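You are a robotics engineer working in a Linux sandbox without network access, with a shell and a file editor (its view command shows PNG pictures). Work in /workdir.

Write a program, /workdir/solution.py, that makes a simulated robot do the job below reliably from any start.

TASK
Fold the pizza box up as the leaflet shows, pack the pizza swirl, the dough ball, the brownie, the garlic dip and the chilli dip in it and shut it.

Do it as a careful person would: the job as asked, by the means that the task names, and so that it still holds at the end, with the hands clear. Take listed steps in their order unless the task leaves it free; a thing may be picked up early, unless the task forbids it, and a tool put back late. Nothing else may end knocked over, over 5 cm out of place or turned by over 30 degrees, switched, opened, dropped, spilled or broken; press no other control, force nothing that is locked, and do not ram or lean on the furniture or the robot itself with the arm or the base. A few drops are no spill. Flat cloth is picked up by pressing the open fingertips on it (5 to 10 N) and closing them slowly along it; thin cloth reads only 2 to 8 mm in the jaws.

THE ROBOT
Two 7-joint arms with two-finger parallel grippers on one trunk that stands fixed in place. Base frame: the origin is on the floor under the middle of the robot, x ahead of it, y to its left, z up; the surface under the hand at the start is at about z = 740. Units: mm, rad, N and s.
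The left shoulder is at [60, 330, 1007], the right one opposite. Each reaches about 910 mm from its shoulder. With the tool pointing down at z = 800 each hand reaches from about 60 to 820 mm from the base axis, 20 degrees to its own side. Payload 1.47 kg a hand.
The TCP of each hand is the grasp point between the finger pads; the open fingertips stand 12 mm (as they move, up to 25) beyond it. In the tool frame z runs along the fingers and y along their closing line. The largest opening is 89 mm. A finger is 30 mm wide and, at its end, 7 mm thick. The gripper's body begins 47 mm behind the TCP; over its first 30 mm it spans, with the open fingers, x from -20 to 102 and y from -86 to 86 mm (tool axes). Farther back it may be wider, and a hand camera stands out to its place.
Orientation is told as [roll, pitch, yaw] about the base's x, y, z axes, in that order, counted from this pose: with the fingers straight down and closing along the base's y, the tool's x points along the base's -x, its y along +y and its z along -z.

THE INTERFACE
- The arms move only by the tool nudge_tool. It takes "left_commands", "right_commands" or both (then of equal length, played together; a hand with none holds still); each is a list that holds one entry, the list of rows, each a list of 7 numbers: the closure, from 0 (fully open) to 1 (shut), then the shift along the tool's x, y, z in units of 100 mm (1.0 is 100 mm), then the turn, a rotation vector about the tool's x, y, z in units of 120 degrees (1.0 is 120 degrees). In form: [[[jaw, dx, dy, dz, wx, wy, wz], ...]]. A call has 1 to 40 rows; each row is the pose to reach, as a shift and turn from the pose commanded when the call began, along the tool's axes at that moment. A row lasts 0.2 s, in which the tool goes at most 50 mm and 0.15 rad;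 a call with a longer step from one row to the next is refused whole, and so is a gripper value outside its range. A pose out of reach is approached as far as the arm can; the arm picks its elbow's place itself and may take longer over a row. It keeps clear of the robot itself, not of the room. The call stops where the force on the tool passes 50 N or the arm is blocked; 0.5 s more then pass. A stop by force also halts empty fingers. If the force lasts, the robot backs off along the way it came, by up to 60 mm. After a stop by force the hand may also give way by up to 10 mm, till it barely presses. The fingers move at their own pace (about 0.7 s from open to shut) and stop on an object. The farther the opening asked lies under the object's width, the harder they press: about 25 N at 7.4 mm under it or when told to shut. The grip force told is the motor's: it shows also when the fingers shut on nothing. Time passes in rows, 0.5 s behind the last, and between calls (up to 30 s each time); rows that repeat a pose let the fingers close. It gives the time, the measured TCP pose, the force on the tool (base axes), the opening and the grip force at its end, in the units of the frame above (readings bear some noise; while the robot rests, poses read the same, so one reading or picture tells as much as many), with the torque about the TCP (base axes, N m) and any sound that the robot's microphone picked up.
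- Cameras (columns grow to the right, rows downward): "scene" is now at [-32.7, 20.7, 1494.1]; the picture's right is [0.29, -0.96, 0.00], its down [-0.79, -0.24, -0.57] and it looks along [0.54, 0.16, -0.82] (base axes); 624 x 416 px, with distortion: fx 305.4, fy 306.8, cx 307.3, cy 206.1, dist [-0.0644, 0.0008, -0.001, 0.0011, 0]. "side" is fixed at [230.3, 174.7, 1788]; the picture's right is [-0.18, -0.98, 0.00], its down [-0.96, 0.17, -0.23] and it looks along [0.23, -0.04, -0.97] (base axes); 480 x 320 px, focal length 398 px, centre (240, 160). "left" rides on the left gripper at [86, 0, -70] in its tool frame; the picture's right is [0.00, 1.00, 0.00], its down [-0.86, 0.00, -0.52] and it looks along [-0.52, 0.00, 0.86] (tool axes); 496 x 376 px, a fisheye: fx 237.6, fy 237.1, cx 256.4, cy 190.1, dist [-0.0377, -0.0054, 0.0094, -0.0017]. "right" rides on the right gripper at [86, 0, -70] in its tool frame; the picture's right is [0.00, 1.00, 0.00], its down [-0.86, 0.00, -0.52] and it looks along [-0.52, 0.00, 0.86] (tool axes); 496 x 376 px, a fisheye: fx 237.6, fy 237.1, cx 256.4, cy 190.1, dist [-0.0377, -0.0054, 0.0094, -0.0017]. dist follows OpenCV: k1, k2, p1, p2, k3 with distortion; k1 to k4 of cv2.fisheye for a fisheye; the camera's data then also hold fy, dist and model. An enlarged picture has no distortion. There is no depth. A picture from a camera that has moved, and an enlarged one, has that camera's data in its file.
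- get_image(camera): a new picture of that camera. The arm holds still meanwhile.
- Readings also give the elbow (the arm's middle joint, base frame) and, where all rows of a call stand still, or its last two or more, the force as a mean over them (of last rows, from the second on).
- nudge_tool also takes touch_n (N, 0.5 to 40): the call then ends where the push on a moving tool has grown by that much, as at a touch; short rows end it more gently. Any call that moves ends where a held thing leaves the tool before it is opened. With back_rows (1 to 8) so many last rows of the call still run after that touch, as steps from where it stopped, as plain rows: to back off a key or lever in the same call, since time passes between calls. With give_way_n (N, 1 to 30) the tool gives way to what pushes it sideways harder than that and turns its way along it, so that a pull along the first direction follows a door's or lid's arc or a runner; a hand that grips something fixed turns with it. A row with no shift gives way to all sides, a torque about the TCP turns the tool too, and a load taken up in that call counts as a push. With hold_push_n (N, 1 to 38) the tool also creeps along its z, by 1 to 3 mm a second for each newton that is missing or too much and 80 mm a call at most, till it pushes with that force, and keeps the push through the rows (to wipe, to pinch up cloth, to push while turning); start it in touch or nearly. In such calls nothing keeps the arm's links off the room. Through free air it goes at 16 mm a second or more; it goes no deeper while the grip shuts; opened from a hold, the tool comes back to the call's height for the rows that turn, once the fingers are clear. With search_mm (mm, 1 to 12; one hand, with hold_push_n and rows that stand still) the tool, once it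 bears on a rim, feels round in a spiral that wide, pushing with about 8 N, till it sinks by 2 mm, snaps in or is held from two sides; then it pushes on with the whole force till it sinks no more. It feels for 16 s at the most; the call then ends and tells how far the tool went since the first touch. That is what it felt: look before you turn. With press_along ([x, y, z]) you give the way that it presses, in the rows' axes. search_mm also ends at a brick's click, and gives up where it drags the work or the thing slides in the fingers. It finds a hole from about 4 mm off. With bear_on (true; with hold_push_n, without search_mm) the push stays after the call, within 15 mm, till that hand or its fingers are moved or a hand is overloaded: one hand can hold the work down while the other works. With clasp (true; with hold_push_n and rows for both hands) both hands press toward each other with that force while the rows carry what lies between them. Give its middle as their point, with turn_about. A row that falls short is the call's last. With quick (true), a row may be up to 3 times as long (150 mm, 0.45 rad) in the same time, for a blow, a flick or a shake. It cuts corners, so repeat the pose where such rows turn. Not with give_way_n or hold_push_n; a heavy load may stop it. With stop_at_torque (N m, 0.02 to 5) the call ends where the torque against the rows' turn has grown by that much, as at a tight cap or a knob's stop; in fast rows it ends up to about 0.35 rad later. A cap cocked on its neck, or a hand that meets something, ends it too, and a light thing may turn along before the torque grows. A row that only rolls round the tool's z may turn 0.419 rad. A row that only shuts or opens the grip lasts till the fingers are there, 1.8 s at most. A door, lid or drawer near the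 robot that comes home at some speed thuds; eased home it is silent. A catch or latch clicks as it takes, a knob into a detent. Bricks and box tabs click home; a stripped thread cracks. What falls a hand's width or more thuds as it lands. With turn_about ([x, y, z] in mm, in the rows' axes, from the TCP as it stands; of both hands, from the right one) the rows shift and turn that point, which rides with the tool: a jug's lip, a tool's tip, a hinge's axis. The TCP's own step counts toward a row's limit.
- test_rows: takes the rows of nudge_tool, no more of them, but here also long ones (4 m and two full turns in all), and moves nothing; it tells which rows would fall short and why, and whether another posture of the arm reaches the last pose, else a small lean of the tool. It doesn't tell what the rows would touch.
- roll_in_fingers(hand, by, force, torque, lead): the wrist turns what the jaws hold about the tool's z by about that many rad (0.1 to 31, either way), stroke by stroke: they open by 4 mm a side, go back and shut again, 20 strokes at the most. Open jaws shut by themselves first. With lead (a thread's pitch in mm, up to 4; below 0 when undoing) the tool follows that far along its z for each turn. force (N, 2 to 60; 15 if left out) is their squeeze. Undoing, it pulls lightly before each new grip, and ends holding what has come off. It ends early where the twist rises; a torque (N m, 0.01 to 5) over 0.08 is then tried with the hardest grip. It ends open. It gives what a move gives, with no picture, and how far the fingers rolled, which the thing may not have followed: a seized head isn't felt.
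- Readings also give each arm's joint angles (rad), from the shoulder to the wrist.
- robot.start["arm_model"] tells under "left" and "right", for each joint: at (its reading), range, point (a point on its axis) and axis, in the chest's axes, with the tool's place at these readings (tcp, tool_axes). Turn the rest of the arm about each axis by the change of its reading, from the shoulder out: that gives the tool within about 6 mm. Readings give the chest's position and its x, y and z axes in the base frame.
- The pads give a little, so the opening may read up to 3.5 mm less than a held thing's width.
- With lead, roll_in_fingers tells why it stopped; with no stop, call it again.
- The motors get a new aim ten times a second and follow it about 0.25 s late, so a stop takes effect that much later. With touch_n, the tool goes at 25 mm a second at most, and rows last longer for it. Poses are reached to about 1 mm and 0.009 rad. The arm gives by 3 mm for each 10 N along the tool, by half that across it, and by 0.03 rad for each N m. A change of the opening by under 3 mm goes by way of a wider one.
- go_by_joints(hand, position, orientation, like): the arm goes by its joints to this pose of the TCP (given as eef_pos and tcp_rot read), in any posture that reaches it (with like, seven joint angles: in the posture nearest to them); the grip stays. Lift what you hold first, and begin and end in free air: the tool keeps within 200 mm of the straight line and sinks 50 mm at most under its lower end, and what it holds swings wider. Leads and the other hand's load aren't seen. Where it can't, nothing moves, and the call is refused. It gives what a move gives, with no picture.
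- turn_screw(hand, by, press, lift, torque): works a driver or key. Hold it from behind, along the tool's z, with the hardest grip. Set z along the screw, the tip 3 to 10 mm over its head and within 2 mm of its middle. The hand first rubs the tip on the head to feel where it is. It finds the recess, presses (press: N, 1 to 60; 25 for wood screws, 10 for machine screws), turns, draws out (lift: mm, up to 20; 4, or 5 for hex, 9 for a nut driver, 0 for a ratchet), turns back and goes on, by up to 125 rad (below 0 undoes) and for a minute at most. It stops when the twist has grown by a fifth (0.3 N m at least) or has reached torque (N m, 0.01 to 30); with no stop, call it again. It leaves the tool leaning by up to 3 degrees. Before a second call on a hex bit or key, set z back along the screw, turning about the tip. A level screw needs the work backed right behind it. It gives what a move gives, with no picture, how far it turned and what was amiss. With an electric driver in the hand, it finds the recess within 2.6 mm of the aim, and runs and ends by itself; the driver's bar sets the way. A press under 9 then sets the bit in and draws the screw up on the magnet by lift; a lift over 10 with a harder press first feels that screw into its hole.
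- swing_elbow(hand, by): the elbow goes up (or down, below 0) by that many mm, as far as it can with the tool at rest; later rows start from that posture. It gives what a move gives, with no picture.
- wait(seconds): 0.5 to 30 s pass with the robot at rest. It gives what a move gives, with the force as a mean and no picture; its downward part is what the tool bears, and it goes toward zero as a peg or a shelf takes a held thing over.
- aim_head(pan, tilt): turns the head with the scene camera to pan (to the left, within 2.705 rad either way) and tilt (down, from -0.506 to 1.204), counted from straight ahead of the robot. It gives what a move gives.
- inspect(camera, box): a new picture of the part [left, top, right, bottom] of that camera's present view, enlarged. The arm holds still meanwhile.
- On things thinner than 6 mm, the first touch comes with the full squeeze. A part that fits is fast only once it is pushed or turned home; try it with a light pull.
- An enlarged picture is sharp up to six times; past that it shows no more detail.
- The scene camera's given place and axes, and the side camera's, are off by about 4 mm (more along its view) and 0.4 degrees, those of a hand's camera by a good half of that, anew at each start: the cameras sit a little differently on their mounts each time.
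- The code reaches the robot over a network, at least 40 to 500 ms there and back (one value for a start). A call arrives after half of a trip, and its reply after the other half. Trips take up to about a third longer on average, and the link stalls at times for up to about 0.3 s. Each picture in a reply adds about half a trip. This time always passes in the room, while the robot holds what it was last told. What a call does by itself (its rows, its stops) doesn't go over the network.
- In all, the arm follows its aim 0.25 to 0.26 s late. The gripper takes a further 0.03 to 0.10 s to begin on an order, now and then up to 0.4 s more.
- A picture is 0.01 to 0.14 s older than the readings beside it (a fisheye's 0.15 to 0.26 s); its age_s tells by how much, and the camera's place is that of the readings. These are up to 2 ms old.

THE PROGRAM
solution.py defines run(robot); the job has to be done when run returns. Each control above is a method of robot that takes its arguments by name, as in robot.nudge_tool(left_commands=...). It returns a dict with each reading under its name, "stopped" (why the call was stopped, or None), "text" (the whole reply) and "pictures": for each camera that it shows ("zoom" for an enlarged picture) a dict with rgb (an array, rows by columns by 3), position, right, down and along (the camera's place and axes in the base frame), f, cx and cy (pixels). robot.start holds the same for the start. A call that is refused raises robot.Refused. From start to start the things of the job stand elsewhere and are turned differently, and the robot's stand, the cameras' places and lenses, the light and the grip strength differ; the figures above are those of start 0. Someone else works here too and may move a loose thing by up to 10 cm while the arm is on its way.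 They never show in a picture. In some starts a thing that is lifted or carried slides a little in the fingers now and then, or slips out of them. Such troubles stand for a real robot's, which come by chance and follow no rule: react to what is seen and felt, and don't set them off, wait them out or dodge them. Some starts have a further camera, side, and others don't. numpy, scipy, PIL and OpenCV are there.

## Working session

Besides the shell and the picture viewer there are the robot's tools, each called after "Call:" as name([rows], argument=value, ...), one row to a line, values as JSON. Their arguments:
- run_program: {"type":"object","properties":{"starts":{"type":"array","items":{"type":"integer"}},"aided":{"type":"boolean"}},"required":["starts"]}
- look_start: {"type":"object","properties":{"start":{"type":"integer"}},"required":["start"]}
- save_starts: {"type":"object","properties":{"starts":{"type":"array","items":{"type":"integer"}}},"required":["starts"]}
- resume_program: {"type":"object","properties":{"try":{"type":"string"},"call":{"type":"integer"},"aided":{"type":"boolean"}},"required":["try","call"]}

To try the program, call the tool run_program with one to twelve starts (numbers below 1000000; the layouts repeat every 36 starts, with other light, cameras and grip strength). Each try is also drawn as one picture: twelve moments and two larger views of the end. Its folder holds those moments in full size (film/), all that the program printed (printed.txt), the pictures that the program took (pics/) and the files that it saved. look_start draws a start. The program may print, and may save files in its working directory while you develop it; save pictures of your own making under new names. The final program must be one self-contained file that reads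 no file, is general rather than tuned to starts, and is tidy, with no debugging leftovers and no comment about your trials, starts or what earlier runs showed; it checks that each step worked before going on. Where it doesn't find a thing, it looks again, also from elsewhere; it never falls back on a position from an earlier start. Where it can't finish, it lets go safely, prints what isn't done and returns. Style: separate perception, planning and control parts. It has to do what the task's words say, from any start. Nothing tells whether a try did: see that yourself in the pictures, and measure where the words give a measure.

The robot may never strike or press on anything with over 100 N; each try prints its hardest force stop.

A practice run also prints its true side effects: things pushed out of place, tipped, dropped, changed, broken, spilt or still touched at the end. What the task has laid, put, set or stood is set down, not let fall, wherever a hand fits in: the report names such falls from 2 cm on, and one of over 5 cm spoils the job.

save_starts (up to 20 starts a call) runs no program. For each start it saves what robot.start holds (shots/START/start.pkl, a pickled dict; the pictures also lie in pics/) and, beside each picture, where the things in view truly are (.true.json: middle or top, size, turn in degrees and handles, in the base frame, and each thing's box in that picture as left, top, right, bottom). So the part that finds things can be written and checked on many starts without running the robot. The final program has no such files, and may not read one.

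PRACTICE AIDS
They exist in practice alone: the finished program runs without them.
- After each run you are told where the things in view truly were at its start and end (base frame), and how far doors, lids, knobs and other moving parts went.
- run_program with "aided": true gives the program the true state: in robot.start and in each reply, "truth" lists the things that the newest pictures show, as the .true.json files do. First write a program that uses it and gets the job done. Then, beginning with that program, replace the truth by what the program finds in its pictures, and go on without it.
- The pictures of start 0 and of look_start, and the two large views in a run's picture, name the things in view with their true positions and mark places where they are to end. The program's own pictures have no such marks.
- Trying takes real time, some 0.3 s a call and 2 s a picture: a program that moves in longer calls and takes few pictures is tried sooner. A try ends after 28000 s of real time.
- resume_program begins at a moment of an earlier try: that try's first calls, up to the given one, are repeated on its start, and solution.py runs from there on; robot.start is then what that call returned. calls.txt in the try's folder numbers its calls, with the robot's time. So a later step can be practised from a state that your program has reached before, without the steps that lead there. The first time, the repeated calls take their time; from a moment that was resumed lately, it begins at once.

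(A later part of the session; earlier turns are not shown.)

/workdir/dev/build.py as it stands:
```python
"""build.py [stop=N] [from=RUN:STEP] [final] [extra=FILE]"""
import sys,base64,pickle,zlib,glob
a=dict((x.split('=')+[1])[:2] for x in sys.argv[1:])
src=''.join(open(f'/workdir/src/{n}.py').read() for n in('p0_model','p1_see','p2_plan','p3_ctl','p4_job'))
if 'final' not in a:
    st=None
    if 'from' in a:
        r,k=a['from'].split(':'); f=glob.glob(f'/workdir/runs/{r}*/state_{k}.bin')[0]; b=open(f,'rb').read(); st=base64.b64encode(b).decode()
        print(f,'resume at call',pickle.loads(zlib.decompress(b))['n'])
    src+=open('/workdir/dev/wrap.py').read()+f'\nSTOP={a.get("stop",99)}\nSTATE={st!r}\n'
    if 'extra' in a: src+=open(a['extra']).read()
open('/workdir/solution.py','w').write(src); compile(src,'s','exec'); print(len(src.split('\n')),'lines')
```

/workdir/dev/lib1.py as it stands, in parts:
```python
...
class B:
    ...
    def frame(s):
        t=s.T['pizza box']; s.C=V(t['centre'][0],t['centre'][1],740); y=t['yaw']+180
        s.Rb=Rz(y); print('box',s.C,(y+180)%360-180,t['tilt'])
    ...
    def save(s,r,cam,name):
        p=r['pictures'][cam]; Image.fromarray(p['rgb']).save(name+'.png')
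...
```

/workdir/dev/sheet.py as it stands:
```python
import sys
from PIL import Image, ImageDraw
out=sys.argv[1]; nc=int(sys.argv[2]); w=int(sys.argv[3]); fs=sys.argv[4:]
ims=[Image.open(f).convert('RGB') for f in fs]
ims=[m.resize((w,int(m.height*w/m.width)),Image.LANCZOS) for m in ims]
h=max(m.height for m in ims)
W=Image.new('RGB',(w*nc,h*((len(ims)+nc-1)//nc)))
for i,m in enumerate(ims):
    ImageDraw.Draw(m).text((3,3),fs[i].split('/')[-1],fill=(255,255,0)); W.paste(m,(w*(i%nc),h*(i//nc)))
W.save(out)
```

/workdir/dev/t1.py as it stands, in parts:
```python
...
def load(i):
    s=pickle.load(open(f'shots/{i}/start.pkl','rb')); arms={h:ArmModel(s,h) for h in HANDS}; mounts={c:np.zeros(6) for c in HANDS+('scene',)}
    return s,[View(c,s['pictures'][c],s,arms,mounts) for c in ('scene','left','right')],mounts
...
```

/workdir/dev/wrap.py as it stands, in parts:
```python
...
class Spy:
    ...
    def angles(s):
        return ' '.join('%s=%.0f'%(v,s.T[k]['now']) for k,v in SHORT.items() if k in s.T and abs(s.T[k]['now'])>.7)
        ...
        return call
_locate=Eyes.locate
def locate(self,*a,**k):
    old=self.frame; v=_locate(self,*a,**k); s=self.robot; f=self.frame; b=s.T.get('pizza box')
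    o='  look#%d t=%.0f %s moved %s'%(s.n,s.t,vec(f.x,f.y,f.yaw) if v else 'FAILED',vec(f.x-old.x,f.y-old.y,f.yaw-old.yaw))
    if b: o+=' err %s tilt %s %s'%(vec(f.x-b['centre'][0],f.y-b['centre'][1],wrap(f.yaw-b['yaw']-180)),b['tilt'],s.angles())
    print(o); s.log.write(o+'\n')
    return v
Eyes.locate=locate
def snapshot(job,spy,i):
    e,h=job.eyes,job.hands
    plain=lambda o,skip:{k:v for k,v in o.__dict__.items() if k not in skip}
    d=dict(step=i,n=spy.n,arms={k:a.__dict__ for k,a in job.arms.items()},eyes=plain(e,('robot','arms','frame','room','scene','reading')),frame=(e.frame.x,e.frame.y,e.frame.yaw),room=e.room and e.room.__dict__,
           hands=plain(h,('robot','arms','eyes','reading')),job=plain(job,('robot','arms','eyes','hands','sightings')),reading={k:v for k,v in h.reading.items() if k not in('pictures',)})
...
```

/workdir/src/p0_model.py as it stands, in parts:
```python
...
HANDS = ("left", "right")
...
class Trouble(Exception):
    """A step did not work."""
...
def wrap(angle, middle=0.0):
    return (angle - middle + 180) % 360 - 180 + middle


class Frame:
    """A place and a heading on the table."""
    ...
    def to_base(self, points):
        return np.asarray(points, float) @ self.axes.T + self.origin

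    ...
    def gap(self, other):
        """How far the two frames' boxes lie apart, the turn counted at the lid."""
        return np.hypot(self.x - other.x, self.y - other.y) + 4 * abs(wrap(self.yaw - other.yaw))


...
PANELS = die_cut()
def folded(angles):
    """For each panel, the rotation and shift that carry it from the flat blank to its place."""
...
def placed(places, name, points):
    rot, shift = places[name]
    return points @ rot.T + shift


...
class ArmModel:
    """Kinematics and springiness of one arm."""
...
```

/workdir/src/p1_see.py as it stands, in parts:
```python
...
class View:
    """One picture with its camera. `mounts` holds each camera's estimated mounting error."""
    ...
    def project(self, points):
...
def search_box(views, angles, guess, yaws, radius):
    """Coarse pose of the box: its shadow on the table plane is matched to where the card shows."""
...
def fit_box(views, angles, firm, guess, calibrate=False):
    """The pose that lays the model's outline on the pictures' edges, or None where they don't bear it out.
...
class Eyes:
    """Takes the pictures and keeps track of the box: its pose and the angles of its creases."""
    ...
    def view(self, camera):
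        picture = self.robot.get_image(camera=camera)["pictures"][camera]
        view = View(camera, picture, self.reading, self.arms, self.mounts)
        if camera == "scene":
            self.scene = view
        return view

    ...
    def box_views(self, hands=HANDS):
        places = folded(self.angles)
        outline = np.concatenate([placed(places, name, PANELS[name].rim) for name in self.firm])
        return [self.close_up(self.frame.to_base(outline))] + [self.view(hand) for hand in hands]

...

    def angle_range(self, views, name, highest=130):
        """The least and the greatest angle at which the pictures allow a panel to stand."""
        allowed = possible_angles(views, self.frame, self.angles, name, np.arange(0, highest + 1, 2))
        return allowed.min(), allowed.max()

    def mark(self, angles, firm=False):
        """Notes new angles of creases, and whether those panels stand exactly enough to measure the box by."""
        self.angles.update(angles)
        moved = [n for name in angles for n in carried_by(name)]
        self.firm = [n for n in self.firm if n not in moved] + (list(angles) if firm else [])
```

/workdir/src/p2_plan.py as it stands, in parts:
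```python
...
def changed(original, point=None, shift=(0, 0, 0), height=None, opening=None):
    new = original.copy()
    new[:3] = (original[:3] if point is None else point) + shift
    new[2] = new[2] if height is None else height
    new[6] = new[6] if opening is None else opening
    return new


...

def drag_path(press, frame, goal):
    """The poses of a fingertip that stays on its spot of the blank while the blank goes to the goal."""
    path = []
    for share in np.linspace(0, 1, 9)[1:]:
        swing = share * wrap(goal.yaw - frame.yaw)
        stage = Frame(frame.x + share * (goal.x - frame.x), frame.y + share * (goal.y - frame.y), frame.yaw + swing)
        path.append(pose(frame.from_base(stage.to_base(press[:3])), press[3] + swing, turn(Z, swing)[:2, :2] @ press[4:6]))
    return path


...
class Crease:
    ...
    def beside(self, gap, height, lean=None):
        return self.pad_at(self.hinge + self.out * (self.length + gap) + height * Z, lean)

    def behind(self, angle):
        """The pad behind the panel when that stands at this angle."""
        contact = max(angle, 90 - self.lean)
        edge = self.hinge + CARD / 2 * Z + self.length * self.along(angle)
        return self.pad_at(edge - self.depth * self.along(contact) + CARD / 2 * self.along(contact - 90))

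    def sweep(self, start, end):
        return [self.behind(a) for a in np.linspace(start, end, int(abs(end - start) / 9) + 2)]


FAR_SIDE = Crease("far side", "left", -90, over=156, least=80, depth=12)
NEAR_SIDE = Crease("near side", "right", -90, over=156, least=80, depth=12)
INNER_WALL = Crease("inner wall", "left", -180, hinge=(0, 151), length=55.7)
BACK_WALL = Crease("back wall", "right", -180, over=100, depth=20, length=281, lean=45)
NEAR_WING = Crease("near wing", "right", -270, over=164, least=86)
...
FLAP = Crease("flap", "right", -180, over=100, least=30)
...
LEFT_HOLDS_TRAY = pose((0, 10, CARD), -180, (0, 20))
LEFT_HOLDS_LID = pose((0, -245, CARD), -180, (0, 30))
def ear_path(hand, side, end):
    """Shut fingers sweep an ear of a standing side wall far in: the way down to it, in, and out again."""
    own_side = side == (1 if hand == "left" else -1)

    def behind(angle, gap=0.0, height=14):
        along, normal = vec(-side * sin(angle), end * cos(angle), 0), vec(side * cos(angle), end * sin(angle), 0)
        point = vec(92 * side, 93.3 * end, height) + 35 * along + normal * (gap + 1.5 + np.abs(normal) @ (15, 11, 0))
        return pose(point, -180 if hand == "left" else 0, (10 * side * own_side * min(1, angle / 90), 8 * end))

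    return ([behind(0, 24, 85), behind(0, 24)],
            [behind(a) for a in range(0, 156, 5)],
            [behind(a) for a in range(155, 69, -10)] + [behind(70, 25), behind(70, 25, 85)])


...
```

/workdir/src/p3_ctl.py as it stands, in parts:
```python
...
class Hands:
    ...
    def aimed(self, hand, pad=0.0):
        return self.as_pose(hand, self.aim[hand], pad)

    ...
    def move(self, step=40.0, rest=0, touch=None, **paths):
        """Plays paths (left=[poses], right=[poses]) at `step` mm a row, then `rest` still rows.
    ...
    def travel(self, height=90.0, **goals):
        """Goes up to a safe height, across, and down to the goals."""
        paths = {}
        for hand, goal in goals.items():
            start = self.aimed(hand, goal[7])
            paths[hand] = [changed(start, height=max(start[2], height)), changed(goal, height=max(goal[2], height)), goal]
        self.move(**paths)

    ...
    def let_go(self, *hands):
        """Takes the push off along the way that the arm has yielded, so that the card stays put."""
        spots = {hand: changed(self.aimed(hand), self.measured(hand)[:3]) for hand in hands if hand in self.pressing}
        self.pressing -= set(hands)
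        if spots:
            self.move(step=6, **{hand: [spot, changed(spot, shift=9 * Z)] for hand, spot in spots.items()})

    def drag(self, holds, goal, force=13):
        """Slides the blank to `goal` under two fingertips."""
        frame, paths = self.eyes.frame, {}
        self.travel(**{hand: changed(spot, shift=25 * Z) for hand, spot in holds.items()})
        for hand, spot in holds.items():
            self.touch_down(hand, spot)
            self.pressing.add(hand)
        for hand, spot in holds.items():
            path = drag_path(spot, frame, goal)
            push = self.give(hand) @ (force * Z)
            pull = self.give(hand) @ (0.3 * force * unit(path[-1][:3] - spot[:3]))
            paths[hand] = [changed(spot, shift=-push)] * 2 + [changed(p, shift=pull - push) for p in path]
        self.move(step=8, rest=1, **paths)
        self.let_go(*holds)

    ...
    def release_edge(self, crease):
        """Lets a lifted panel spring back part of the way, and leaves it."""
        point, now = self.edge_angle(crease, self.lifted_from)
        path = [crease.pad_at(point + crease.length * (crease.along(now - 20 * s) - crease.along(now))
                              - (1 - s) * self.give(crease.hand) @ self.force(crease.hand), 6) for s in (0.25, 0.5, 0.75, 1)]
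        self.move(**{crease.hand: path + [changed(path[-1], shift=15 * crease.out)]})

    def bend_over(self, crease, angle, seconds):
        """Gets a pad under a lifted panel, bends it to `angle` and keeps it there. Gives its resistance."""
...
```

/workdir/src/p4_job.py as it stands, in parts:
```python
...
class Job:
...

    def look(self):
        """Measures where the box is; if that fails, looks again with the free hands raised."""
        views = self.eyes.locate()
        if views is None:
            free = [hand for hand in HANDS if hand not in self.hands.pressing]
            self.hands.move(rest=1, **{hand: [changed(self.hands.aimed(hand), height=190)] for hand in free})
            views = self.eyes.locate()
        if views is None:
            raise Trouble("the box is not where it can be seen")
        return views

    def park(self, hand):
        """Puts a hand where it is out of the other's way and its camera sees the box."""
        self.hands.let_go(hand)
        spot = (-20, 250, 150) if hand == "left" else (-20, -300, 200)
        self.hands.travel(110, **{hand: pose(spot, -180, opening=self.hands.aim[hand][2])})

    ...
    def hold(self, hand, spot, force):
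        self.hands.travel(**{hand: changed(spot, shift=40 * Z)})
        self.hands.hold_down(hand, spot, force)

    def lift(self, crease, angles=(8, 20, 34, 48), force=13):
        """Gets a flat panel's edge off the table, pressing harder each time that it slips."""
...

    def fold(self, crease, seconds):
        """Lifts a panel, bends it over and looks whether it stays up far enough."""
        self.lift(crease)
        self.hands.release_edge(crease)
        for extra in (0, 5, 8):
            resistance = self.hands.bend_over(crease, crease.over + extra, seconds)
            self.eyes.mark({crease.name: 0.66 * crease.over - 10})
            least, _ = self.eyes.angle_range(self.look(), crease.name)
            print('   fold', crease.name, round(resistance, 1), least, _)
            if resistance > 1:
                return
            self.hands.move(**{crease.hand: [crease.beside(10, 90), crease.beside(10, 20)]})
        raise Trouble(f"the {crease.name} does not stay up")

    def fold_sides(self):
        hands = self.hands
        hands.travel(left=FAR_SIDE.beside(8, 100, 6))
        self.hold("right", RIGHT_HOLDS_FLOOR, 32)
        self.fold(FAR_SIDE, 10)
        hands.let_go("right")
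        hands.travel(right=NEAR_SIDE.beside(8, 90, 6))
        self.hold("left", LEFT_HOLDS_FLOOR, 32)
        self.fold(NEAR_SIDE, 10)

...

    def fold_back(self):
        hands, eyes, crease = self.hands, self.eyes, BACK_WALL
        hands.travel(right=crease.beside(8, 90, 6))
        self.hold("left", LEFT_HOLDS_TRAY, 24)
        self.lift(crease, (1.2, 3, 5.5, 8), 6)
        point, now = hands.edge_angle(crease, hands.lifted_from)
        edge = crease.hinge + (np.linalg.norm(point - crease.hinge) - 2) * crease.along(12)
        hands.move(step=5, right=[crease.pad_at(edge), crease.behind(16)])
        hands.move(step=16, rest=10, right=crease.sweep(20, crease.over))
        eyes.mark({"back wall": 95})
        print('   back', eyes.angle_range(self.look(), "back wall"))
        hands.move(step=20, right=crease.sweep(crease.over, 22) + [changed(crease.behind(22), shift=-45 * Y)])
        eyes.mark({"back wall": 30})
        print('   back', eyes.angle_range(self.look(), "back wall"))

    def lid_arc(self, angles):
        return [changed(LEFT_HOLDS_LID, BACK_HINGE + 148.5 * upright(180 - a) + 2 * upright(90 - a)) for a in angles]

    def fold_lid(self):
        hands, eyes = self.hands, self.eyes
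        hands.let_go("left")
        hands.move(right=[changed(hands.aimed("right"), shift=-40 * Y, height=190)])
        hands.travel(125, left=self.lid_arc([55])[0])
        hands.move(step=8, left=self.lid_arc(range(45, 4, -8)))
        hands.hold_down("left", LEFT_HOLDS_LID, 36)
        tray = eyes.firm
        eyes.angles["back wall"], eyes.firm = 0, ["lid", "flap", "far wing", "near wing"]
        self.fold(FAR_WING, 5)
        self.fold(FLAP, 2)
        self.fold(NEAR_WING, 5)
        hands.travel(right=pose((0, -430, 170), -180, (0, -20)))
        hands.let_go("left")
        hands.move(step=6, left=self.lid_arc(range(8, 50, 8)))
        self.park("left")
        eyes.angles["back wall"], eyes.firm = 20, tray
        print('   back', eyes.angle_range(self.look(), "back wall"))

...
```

View /workdir/v.png

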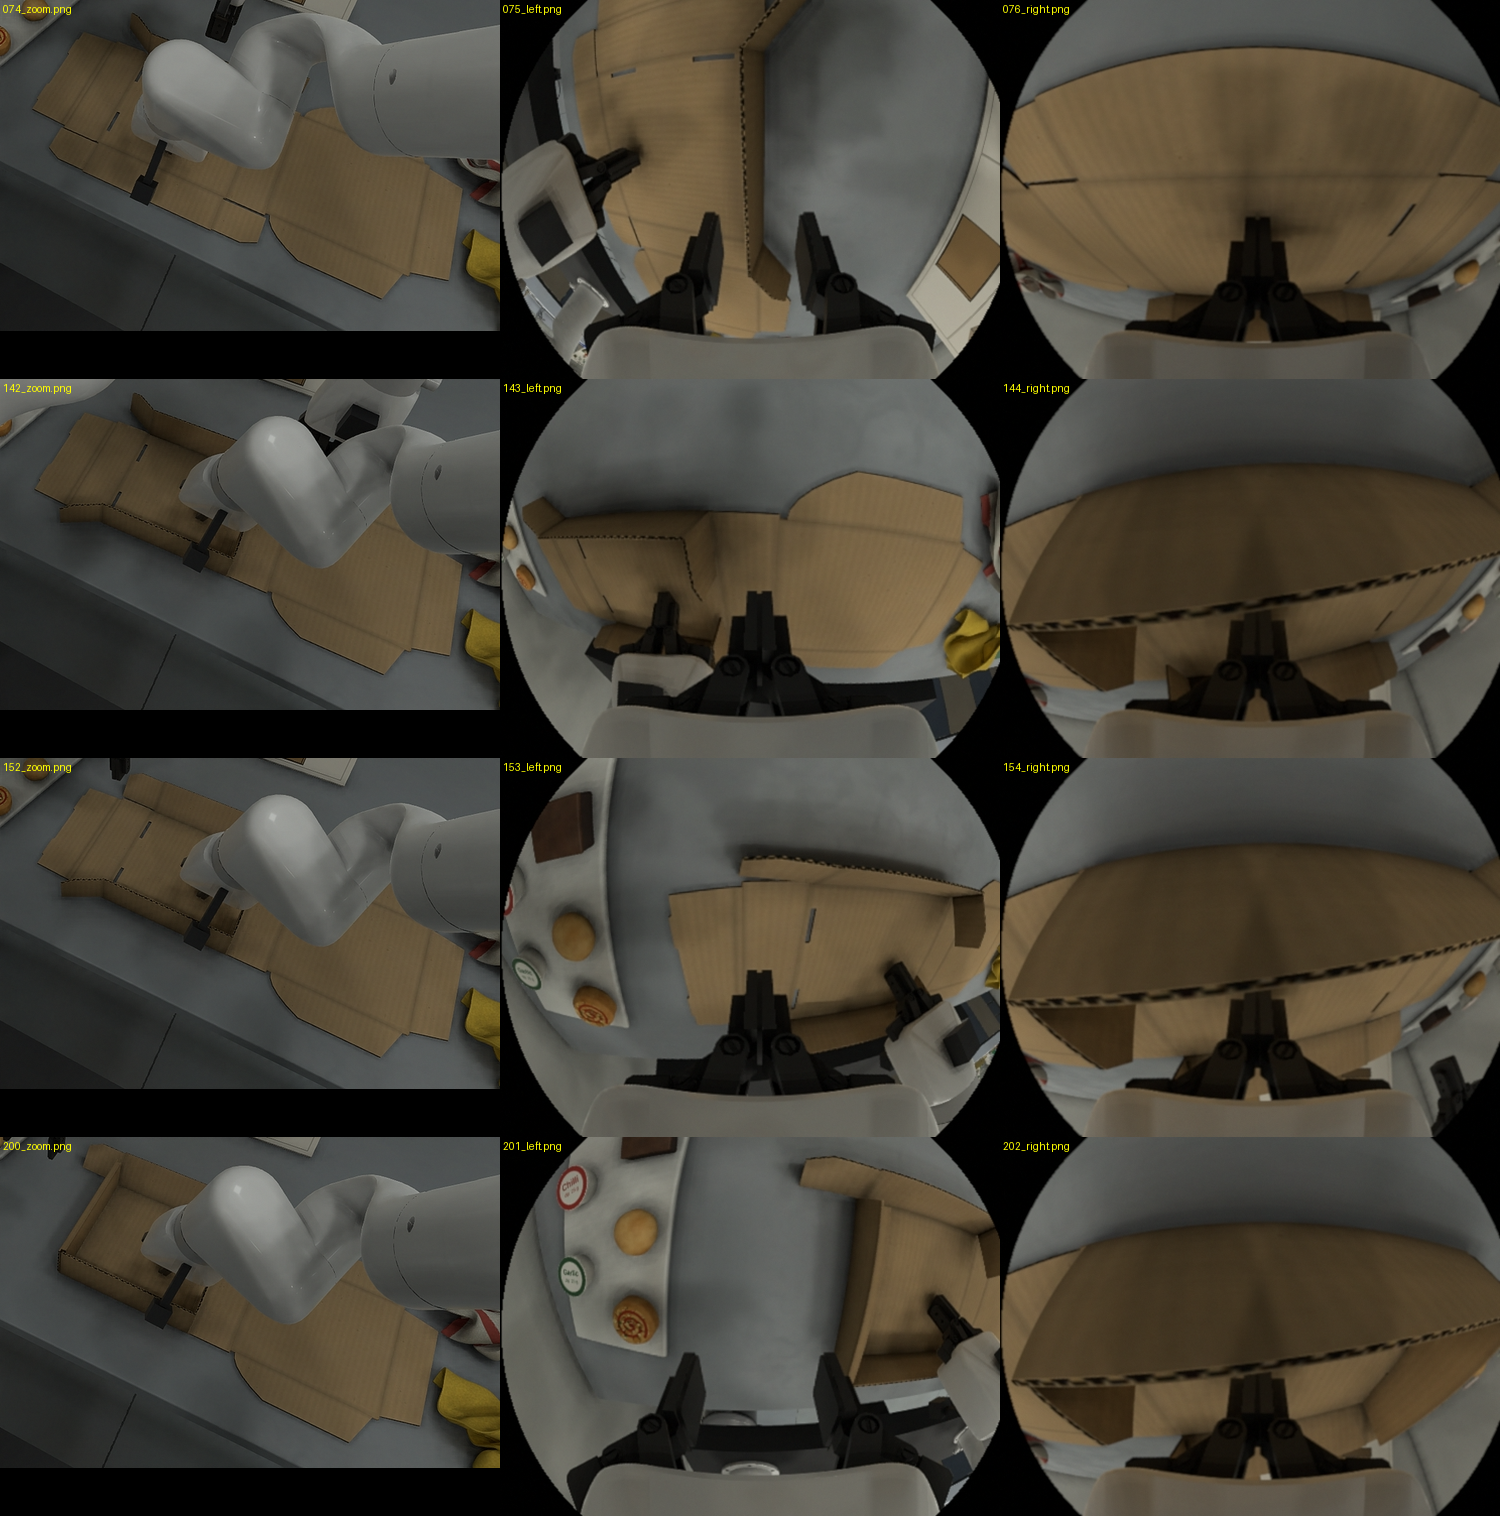

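```bash
cd /workdir; sed -n '/== 5/,$p' runs/049_start2/calls_log.txt | grep -v "look#" | sed 's/Fs=57.*f3=97//; s/(still) n0//' | cut -c1-200 | head -64; P=runs/049_start2/pics; ls $P/*.png | sed -n '50,75p' | xargs -n1 basename | tr '\n' ' '
```

```text
== 5 slide the box to where the lid can be folded
175 t=319 slide_box>drag>travel | L n8 [ 0.   9.5 29.9] y-180 l[ 0. 15.] w0.2 F[-0.4  0.3  0.9] | R n8 [  -0.3 -239.6   28.5] y-180 l[ 0. -8.] w0.2 F[ 0.8 -0.1  0.8] 
176 t=320 slide_box>drag>touch_down | L n1 [-0.4  9.9  9.4] y-180 l[ 0. 15.] w0.2 F[ 0.4  0.4 -0.6] 
177 t=321 slide_box>drag>touch_down | L n7 [0.1 9.6 4.1] y-180 l[ 0. 15.] w0.2 F[-0.5  0.8  1.1] 
      ! stopped in row 5 (left hand): the force on the tool changed by as much as was asked; the commanded pose now lies on the row's line, as far along as the tool got
178 t=322 slide_box>drag>touch_down | L [-0.5 10.6  4.2] y-180 l[ 0. 15.] w0.2 F[-0.9 -0.3  1.5] | R n1 [  -0.4 -239.9   11.1] y-180 l[ 0. -8.] w0.2 F[ 0.1 -0.2  0. ] 
179 t=324 slide_box>drag>touch_down | L [-0.3 10.5  4.2] y-180 l[ 0. 15.] w0.2 F[-0.1 -0.4  1.1] | R n8 [  -0.7 -240.1    3.8] y-180 l[ 0. -8.] w0.2 F[-0.8 -0.3  0.7] 
      ! stopped in row 6 (right hand): the force on the tool changed by as much as was asked; the commanded pose now lies on the row's line, as far along as the tool got
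180 t=327 slide_box>drag | L n13 [-33.   55.1   3.4] y-179 l[-1. 15.] w0.2 F[ 2.1 -3.3 13.5] | R n13 [ -29.1 -197.2    2.9] y-179 l[-0. -8.] w0.2 F[ 1.8 -4.4 11.2] 
181 t=329 slide_box>drag>let_go | L n4 [-33.6  56.6  12.2] y-179 l[-0. 15.] w0.2 F[ 0.1 -0.4 -0.9] | R n4 [ -29.6 -197.4   12. ] y-179 l[ 0. -8.] w0.2 F[ 0.5  0.9 -0.7] 
182 t=330 slide_box | L n3 [  1.2  13.4 100.5] y-180 l[-0. 15.] w0.2 F[ 0.   0.1 -0.5] | R n3 [  -1.5 -240.4   99.4] y-180 l[-0. -8.] w0.2 F[0.3 0.  1. ] 
186 t=332 slide_box>drag>travel | L n4 [-1.6 10.2 27.6] y-180 l[ 0. 15.] w0.2 F[0.5 0.2 0.6] | R n4 [  -0.3 -238.5   28.1] y-180 l[-0. -8.] w0.2 F[ 0.1  0.6 -0.1] 
187 t=332 slide_box>drag>touch_down | L n1 [ 0.1  9.7 11.8] y-180 l[-0. 15.] w0.2 F[ 0.8 -0.2  0.3] 
188 t=334 slide_box>drag>touch_down | L n8 [0.4 9.  4. ] y-180 l[-0. 15.] w0.2 F[0.7 1.2 2.3] 
      ! stopped in row 7 (left hand): the force on the tool changed by as much as was asked; the commanded pose now lies on the row's line, as far along as the tool got
189 t=335 slide_box>drag>touch_down | L [0.1 8.8 4. ] y-180 l[-0. 15.] w0.2 F[0.2 0.8 1.7] | R n1 [  -0.7 -238.9   11.5] y-180 l[-0. -8.] w0.2 F[-1.  -0.2  0.3] 
190 t=337 slide_box>drag>touch_down | L [0.1 8.8 4.1] y-180 l[-0. 15.] w0.2 F[ 0.1 -0.3  0.5] | R n8 [  -0.7 -238.8    3.8] y-180 l[-0. -8.] w0.2 F[-0.3 -0.3  1.2] 
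      ! stopped in row 7 (right hand): the force on the tool changed by as much as was asked; the commanded pose now lies on the row's line, as far along as the tool got
191 t=340 slide_box>drag | L n12 [-8.1 17.1  3.5] y-180 l[-1. 16.] w0.2 F[ 3.8 -3.6 10.7] | R n12 [  -7.  -234.     2.9] y-180 l[-1. -8.] w0.2 F[ 3.  -2.5 12.6] 
192 t=341 slide_box>drag>let_go | L n4 [-7.4 18.1 13.4] y-179 l[-0. 15.] w0.2 F[-0.7 -0.4 -0.1] | R n4 [  -7.8 -234.6   11.5] y-180 l[ 0. -8.] w0.2 F[ 0.8 -0.5 -0.3] 
193 t=342 slide_box | L n3 [  0.5  11.3 101.6] y-180 l[-0. 15.] w0.2 F[-0.5 -0.9  0.1] | R n3 [  -0.1 -241.6  100.4] y-180 l[-0. -8.] w0.2 F[ 0.2 -0.1 -0.7] 
== 6 fold up the back wall
197 t=345 fold_back>travel | R n6 [   1.  -366.8   92.4] y-180 l[-0. -6.] w39.9 F[ 0.1  0.5 -0.8] 
198 t=346 fold_back>hold>travel | L n4 [ 1.4  9.9 42.2] y-180 l[ 0. 20.] w0.2 F[ 0.5  0.4 -0.3] 
199 t=347 fold_back>hold>hold_down>touch_down | L n1 [-1.3  9.6 11. ] y-180 l[-0. 20.] w0.2 F[-0.1 -1.1  0.1] 
200 t=349 fold_back>hold>hold_down>touch_down | L n8 [-0.1 10.2  4.4] y-180 l[-0. 20.] w0.2 F[-0.1  0.3  0.3] 
      ! stopped in row 6 (left hand): the force on the tool changed by as much as was asked; the commanded pose now lies on the row's line, as far along as the tool got
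201 t=350 fold_back>hold>hold_down | L n5 [ 0.1 10.1  3.6] y-180 l[-1. 20.] w0.2 F[3.2 0.1 8.6] 
202 t=352 fold_back>hold>hold_down | L n5 [ 0.1 10.2  3.1] y-180 l[-1. 21.] w0.2 F[-0.4  0.1 22.6] 
206 t=354 fold_back>lift>lift_edge>travel | L [-0.1 10.5  3.1] y-180 l[-1. 21.] w0.2 F[-0.9 -0.1 23.6] | R n5 [   0.4 -365.4   11.9] y-180 l[-0. -6.] w40.5 F[0.1 0.8 0.3] 
207 t=356 fold_back>lift>lift_edge | L [-0.1 10.5  3.1] y-180 l[-1. 21.] w0.2 F[-0.7  0.6 23.2] | R n6 [  -1.2 -363.3    2.8] y-180 l[ 0. -6.] w40.5 F[-1.   0.1  2.3] 
208 t=359 fold_back>lift>lift_edge>push | L [-0.1 10.5  3.1] y-180 l[-1. 21.] w0.2 F[-1.  -0.9 23.6] | R n12 [  -0.9 -356.1    2.6] y-180 l[-0. -6.] w41.1 F[ 1.2 -5.1  2.3] 
209 t=360 fold_back>lift>lift_edge>push | L [ 0.  10.6  3.1] y-180 l[-1. 21.] w0.2 F[-1.1  0.7 23.6] | R n6 [  -0.7 -355.9    8.6] y-180 l[ 1. -6.] w41.1 F[-0.4 -6.1  0.2]  k2=1
210 t=362 fold_back>lift>lift_edge>push | L [ 0.  10.7  3.1] y-180 l[-1. 21.] w0.2 F[-1.2  0.2 22.8] | R n6 [  -0.7 -355.3   18. ] y-180 l[-0. -6.] w41.1 F[ 0.4 -6.3  0.5]  k2=2
211 t=364 fold_back>lift>lift_edge>push | L [ 0.  10.7  3.1] y-180 l[-1. 21.] w0.2 F[-0.7  1.  23.2] | R n6 [  -0.6 -354.3   29.9] y-180 l[-0. -6.] w41.1 F[ 0.1 -5.9  1.1]  k2=4
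212 t=366 fold_back>lift>lift_edge>push | L [ 0.1 10.8  3.1] y-180 l[-1. 21.] w0.2 F[-0.8  0.4 23.7] | R n6 [  -0.4 -352.4   42.4] y-180 l[-0. -6.] w41.1 F[-0.3 -5.7  0.2]  k2=6 k3=1
213 t=368 fold_back | L [ 0.2 13.6  3. ] y-179 l[-1. 20.] w0.2 F[ 0.3  3.5 24. ] | R n10 [   3.3 -348.3   80.2] y-180 l[ -0. -44.] w41.6 F[  0.3 -14.7   3.1]  k2=6 k3=8
214 t=377 fold_back | L [ 0.1 13.5  3. ] y-180 l[-1. 20.] w0.2 F[-0.1  3.2 24. ] | R n39 [ -1.8 -40.2 274.6] y-180 l[  0. -45.] w40.4 F[ 0.1 -0.6 -0.2]  k1=74 k2=6 k3=2
218 t=384 fold_back | L [-0.5 10.6  3. ] y-180 l[-1. 20.] w0.2 F[-1.   3.2 23.6] | R n25 [  -0.8 -374.6  104.1] y-180 l[ -0. -45.] w39.8 F[-0.2 -0.1 -1. ]  k1=74 k2=6
== 7 fold in the lid's wings and flap
222 t=387 fold_lid>let_go | L n5 [-0.9 10.3 12.2] y-180 l[-0. 20.] w0.2 F[-0.4  0.6  0.5]  k1=74 k2=6
223 t=388 fold_lid | R n3 [   0.4 -414.2  190.1] y-180 l[ -0. -45.] w39.8 F[ 0.5  0.4 -1.5]  k1=18 k2=6
224 t=391 fold_lid>travel | L n9 [   0.3 -180.7  124.6] y-180 l[ 0. 30.] w0.2 F[ 0.3  0.8 -0.1]  k1=18 k2=7
225 t=395 fold_lid | L n19 [  -1.3 -244.5   17. ] y-180 l[ 0. 30.] w0.2 F[ 0.4 -0.8  0.5]  k1=18 k2=7
226 t=396 fold_lid>hold_down>touch_down | L n1 [  -0.8 -245.3   11.6] y-180 l[ 0. 30.] w0.2 F[-0.3  0.3  0.8]  k1=18 k2=5
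227 t=398 fold_lid>hold_down>touch_down | L n8 [  -1.2 -245.     5.3] y-180 l[ 0. 30.] w0.2 F[-0.8  0.3  0.9]  k1=19 k2=4
      ! stopped in row 6 (left hand): the force on the tool changed by as much as was asked; the commanded pose now lies on the row's line, as far along as the tool got
228 t=400 fold_lid>hold_down | L n7 [  -1.1 -245.1    3.8] y-180 l[-1. 31.] w0.2 F[ 2.  -1.9 17.4]  k1=19 k2=4
229 t=401 fold_lid>hold_down | L n6 [  -1.1 -245.1    3.5] y-181 l[-1. 32.] w0.2 F[ 0.7 -1.2 35.5]  k1=19 k2=4
233 t=407 fold_lid>fold>lift>lift_edge>travel | L [  -1.9 -244.8    3.5] y-181 l[-1. 32.] w0.2 F[ 0.9 -1.1 36.4] | R n23 [ 120.6 -259.2   12. ] y-270 l[6. 0.] w40.4 F[0.  0.4 0.6]  k1=19 k2=4
234 t=409 fold_lid>fold>lift>lift_edge | L [  -1.9 -244.8    3.5] y-181 l[-1. 32.] w0.2 F[ 0.5 -1.  35.3] | R n6 [ 118.2 -260.1    2.7] y-270 l[6. 0.] w40.4 F[ 0.6 -2.4  3.9]  k1=19 k2=4
235 t=412 fold_lid>fold>lift>lift_edge>push | L [  -1.9 -244.8    3.5] y-181 l[-1. 32.] w0.2 F[ 0.4 -0.4 34.7] | R n12 [ 110.  -258.2    2. ] y-270 l[ 4. -0.] w42.4 F[12.5 -2.4  9.1]  k1=19 k2=4
236 t=414 fold_lid>fold>lift>lift_edge>push | L [  -2.  -244.8    3.5] y-181 l[-1. 32.] w0.2 F[ 0.3 -0.8 36.2] | R n6 [ 109.5 -258.3    8.9] y-270 l[7. 0.] w42.4 F[12.5 -0.  -0.7]  k1=19 k2=4 Fw=8
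237 t=415 fold_lid>fold>lift>lift_edge>push | L [  -2.  -244.8    3.5] y-181 l[-1. 32.] w0.2 F[-0.1 -0.3 35.2] | R n6 [ 107.1 -258.1   17.5] y-270 l[ 6. -0.] w43.0 F[13.8  0.2 -1. ]  k1=19 k2=4 Fw=19
238 t=417 fold_lid>fold>lift>lift_edge>push | L [  -2.  -244.8    3.5] y-181 l[-1. 32.] w0.2 F[ 0.8 -1.3 34.7] | R n6 [ 101.8 -258.3   27.7] y-270 l[ 6. -0.] w43.0 F[12.7  1.6  3. ]  k1=19 k2=4 Fw=34
239 t=419 fold_lid>fold>lift>lift_edge>push | L [  -2.1 -244.8    3.5] y-181 l[-1. 32.] w0.2 F[ 0.2 -0.7 35.6] | R n6 [  95.5 -258.5   35.4] y-270 l[ 6. -0.] w42.4 F[12.3 -1.8  5.9]  k1=19 k2=4 Fw=47
240 t=420 fold_lid>fold>release_edge | L [  -2.1 -244.8    3.5] y-181 l[-1. 32.] w0.2 F[-0.2 -0.1 35.5] | R n5 [ 119.9 -258.9   21.2] y-270 l[8. 0.] w40.1 F[ 0.6 -0.2  0. ]  k1=19 k2=4 Fw=21
241 t=421 fold_lid>fold>bend_over | L [  -2.1 -244.8    3.5] y-181 l[-1. 32.] w0.2 F[ 0.1 -1.7 35.2] | R n2 [ 122.3 -259.4   11.7] y-270 l[20. -0.] w40.1 F[ 0.6 -0.1 -0.5]  k1=19 k2=4 Fw=21
242 t=426 fold_lid>fold>bend_over | L [  -2.1 -244.8    3.5] y-181 l[-1. 32.] w0.2 F[-0.2 -1.2 35.4] | R n21 [  37.5 -259.2   21.7] y-270 l[19.  0.] w40.1 F[ 1.1 -0.8  3.8]  k1=19 k2=4 Fw=157
243 t=428 fold_lid>fold>bend_over | L [  -2.1 -244.8    3.5] y-181 l[-1. 32.] w0.2 F[ 0.2 -1.9 35.6] | R n6 [  35.4 -258.9   19.5] y-270 l[19.  0.] w40.1 F[ 1.4 -0.   3.9]  k1=19 k2=4 Fw=163
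244 t=430 fold_lid>fold>bend_over | L [  -2.1 -244.8    3.5] y-181 l[-1. 32.] w0.2 F[ 0.6 -0.7 36. ] | R n6 [  34.3 -259.1   19.6] y-270 l[19. -0.] w40.1 F[1.1 1.2 3.8]  k1=19 k2=4 Fw=164
245 t=432 fold_lid>fold>bend_over | L [  -2.1 -244.8    3.5] y-181 l[-1. 32.] w0.2 F[ 0.9 -0.9 35.2] | R n6 [  34.8 -259.3   19.4] y-270 l[19.  0.] w40.1 F[1.3 2.1 2.7]  k1=19 k2=4 Fw=164
246 t=435 fold_lid>fold>bend_over | L [  -2.1 -244.8    3.5] y-181 l[-1. 32.] w0.2 F[ 0.1 -0.3 35.1] | R n17 [ 102.8 -259.4   92.9] y-270 l[12.  0.] w40.3 F[-0.3 -0.5  0.3]  k1=19 k2=4 Fw=95
253 t=442 fold_lid>fold>lift>lift_edge>travel | L [  -1.7 -244.9    3.5] y-181 l[-1. 32.] w0.2 F[-0.  -1.3 35.7] | R n18 [   0.5 -364.2   10.8] y-180 l[-0. -6.] w40.4 F[0.4 1.2 0.4]  k1=19 k2=4 Fw=95
242_right.png 253_zoom.png 254_left.png 255_right.png 257_zoom.png 258_left.png 259_right.png 269_zoom.png 270_left.png 271_right.png 288_zoom.png 289_left.png 290_right.png 291_zoom.png 292_left.png 293_right.png 307_zoom.png 308_left.png 309_right.png 310_scene.png 312_zoom.png 313_left.png 314_right.png 315_scene.png 316_scene.png 317_left.png 
```

```bash
cd /workdir; P=runs/049_start2/pics; python dev/sheet.py v.png 3 500 $P/253_zoom.png $P/254_left.png $P/255_right.png $P/291_zoom.png $P/307_zoom.png $P/309_right.png
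```

```text
(no output)
```

View /workdir/v.png

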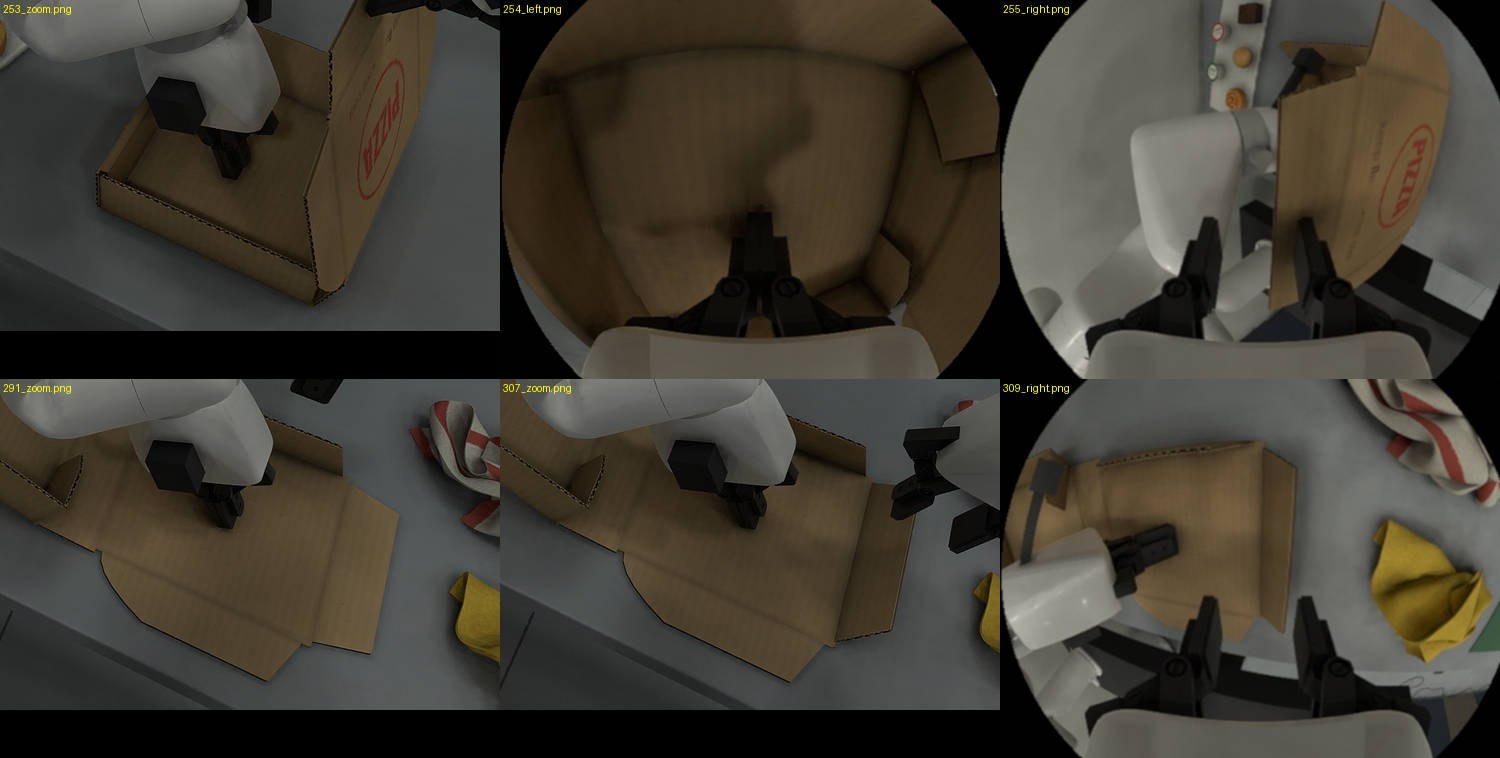

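```bash
cd /workdir; cat > dev/ov.py <<'EOF'
import json,pickle,zlib,glob,sys
exec(''.join(open(f'/workdir/src/{n}.py').read() for n in ('p0_model','p1_see','p2_plan')))
from PIL import Image
np.set_printoptions(precision=1,suppress=True,linewidth=200)
S=pickle.load(open('/workdir/shots/2/start.pkl','rb')); ARMS={h:ArmModel(S,h) for h in HANDS}
def state(run,k): return pickle.loads(zlib.decompress(open(glob.glob(f'/workdir/runs/{run}*/state_{k}.bin')[0],'rb').read()))
def fileview(f,mounts,reading=S):
    d=json.load(open(f[:-4]+'.json')); d['rgb']=np.array(Image.open(f).convert('RGB')); cam=f[:-4].split('_')[-1].replace('zoom','scene')
    return View(cam,d,reading,ARMS,mounts)
def overlay(v,frame,angles,im=None,col=(0,255,0),z=1):
    im=cv2.resize(v.data['rgb'],None,fx=z,fy=z,interpolation=cv2.INTER_CUBIC) if im is None else im; pl=folded(angles)
    for n,p in PANELS.items():
        cv2.polylines(im,[np.round((v.project(frame.to_base(placed(pl,n,p.rim+1.5*Z)))+.5)*z-.5).astype(np.int32)],True,col,1)
    return im
EOF
python - <<'EOF'
exec(open('/workdir/dev/ov.py').read())
st=state('049',7); m=st['eyes']['mounts']; f=Frame(451.4,160.8,.1); out=[]
for n in ('253_zoom','255_right'):
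    v=fileview(f'/workdir/runs/049_start2/pics/{n}.png',m); A={'near side':89,'far side':57,'front wall':90,'wall top':82,'inner wall':97}
    im=overlay(v,f,{**A,'back wall':74,'lid':6},z=1 if 'zoom' in n else 2); im=overlay(v,f,{**A,'back wall':98},im,(255,0,255),z=1 if 'zoom' in n else 2); out.append(cv2.resize(im,(900,int(900*im.shape[0]/im.shape[1]))))
Image.fromarray(np.vstack(out)).save('/workdir/v.png')
EOF
```

```text
(no output)
```

View /workdir/v.png

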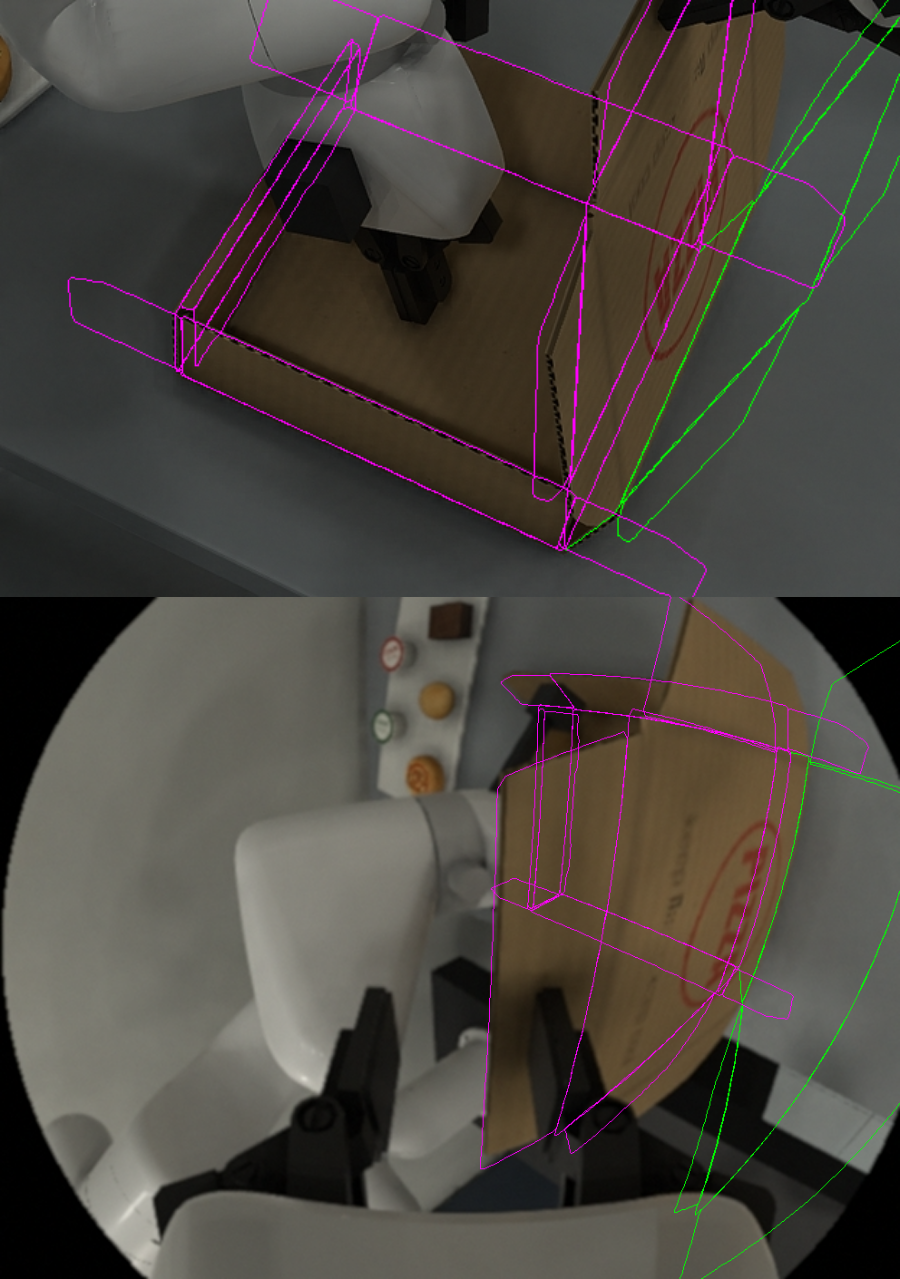

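```bash
cd /workdir; cat > dev/ed.py <<'EOF'
def sub(f,old,new):
    p=f'/workdir/src/{f}.py' if '/' not in f else '/workdir/'+f; s=open(p).read(); assert s.count(old)==1,(s.count(old),old); open(p,'w').write(s.replace(old,new))
def between(f,a,b,new):
    p=f'/workdir/src/{f}.py' if '/' not in f else '/workdir/'+f; s=open(p).read(); assert s.count(a)==1,(s.count(a),a); i=s.index(a); j=s.index(b,i+1) if b else len(s); open(p,'w').write(s[:i]+new+s[j:])
EOF
python - <<'EOF'
exec(open('/workdir/dev/ed.py').read())
sub('p2_plan',"""    return ([behind(0, 24, 85), behind(0, 24)],
            [behind(a) for a in range(0, 156, 5)],""","""    return ([behind(-50, 9, 85), behind(-50, 9)],
            [behind(a) for a in list(range(-45, 0, 15)) + list(range(0, 156, 5))],""")
sub('p2_plan',"own_side * min(1, angle / 90)","own_side * np.clip(angle / 90, 0, 1)")
sub('p2_plan','"left", -90, over=156','"left", -90, over=154'); sub('p2_plan','"right", -90, over=156','"right", -90, over=154')
sub('p2_plan','over=100, depth=20, length=281, lean=45)','over=110, depth=20, length=276, lean=45)')
between('p1_see','    def locate(self','    def angle_range','''    def locate(self, cameras=HANDS, held=False):
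        """Measures the box's pose anew and gives the pictures.

        A box that is held down keeps its pose if too little of it shows. A free one is searched for; None if in vain.
        """
        views = self.box_views(cameras)
        frame = fit_box(views, self.angles, self.firm, self.frame)
        if held and (frame is None or frame.gap(self.frame) > 25):
            return views
        if frame is None:
            wide = [self.view("scene")] + views[1:]
            guess = search_box(wide, self.angles, self.frame, self.frame.yaw + np.arange(-42, 43, 3), 140)
            frame = fit_box(wide, self.angles, self.firm, guess)
        self.frame = frame or self.frame
        return views if frame else None

''')
between('p4_job','    def look(self','    def park','''    def look(self):
        """Measures where the box is; if that fails, looks again with the hands raised."""
        hands = self.hands
        free = [hand for hand in HANDS if hand not in hands.pressing]
        views = self.eyes.locate(free, held=bool(hands.pressing))
        if views is None:
            hands.move(rest=1, **{hand: [changed(hands.aimed(hand), height=190)] for hand in free})
            views = self.eyes.locate()
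        if views is None:
            raise Trouble("the box is not where it can be seen")
        return views

''')
between('p4_job','    def fold_back(self','    def lid_arc','''    def fold_back(self):
        """Raises the back wall by the lid, whose flap is first bent up enough for a pad to get under it."""
        hands, eyes, crease = self.hands, self.eyes, BACK_WALL
        hands.travel(right=FLAP.beside(8, 90, 6))
        self.hold("left", LEFT_HOLDS_LID, 36)
        self.lift(FLAP)
        hands.release_edge(FLAP)
        eyes.mark({"flap": 20})
        hands.let_go("left")
        self.hold("left", LEFT_HOLDS_TRAY, 24)
        self.look()
        hands.move(step=8, right=[FLAP.beside(9, 5), FLAP.beside(-5, 5), FLAP.beside(-10, 12), crease.behind(12)])
        hands.move(step=16, rest=10, right=crease.sweep(16, crease.over))
        eyes.mark({"back wall": 80, "lid": 30})
        print('   back', eyes.angle_range(self.look(), "back wall"))
        hands.move(step=20, right=crease.sweep(crease.over, 22) + [changed(crease.behind(22), shift=-45 * Y)])
        eyes.mark({"back wall": 22, "lid": 7})
        print('   back', eyes.angle_range(self.look(), "back wall"))

''')
between('p4_job','    def fold(self, crease','    def fold_sides','''    def fold(self, crease, seconds):
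        """Lifts a panel, bends it over and looks whether it stays up far enough."""
        if crease.name not in self.eyes.angles:
            self.lift(crease)
            self.hands.release_edge(crease)
        else:
            self.hands.travel(**{crease.hand: crease.beside(12, 25)})
        for extra in (0, 5, 8):
            resistance = self.hands.bend_over(crease, crease.over + extra, seconds)
            self.eyes.mark({crease.name: 0.66 * crease.over - 10})
            least, _ = self.eyes.angle_range(self.look(), crease.name)
            print('   fold', crease.name, round(resistance, 1), least, _)
            if resistance > 1:
                return
            self.hands.move(**{crease.hand: [crease.beside(10, 90), crease.beside(10, 20)]})
        raise Trouble(f"the {crease.name} does not stay up")

''')
sub('p4_job','''eyes.angles["back wall"], eyes.firm = 0, ["lid", "flap", "far wing", "near wing"]''','''eyes.angles.update({"back wall": 0, "lid": 0})
        eyes.firm = ["lid", "far wing", "near wing"]''')
sub('p4_job','''        eyes.angles["back wall"], eyes.firm = 20, tray''','''        eyes.angles.update({"back wall": 20, "lid": 5})
        eyes.firm = tray''')
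sub('p3_ctl',"path = drag_path(spot, frame, goal)","path = drag_path(spot, frame, goal, 1.15)")
sub('p2_plan','def drag_path(press, frame, goal):','def drag_path(press, frame, goal, overshoot):'); sub('p2_plan','np.linspace(0, 1, 9)[1:]','np.linspace(0, overshoot, 9)[1:]')
sub('dev/wrap.py','''    print(o); s.log.write(o+'\\n')
''','''    print(o); s.log.write(o+'\\n')
    import hashlib,copy
    LOOKS.append(dict(n=s.n,reading={k:x for k,x in self.reading.items() if k!='pictures'},frame=(f.x,f.y,f.yaw),angles=dict(self.angles),firm=list(self.firm),mounts=copy.deepcopy(self.mounts),truth=copy.deepcopy(s.T),
        views=[(x.camera,hashlib.md5(np.ascontiguousarray(x.data['rgb']).tobytes()).hexdigest()) for x in v or []]))
    pickle.dump(LOOKS,open('looks.pkl','wb'))
''')
sub('dev/wrap.py','_locate=Eyes.locate','_locate=Eyes.locate; LOOKS=[]')
EOF
python dev/build.py from=049:3
```

```text
/workdir/runs/049_start2/state_3.bin resume at call 91
1574 lines
```

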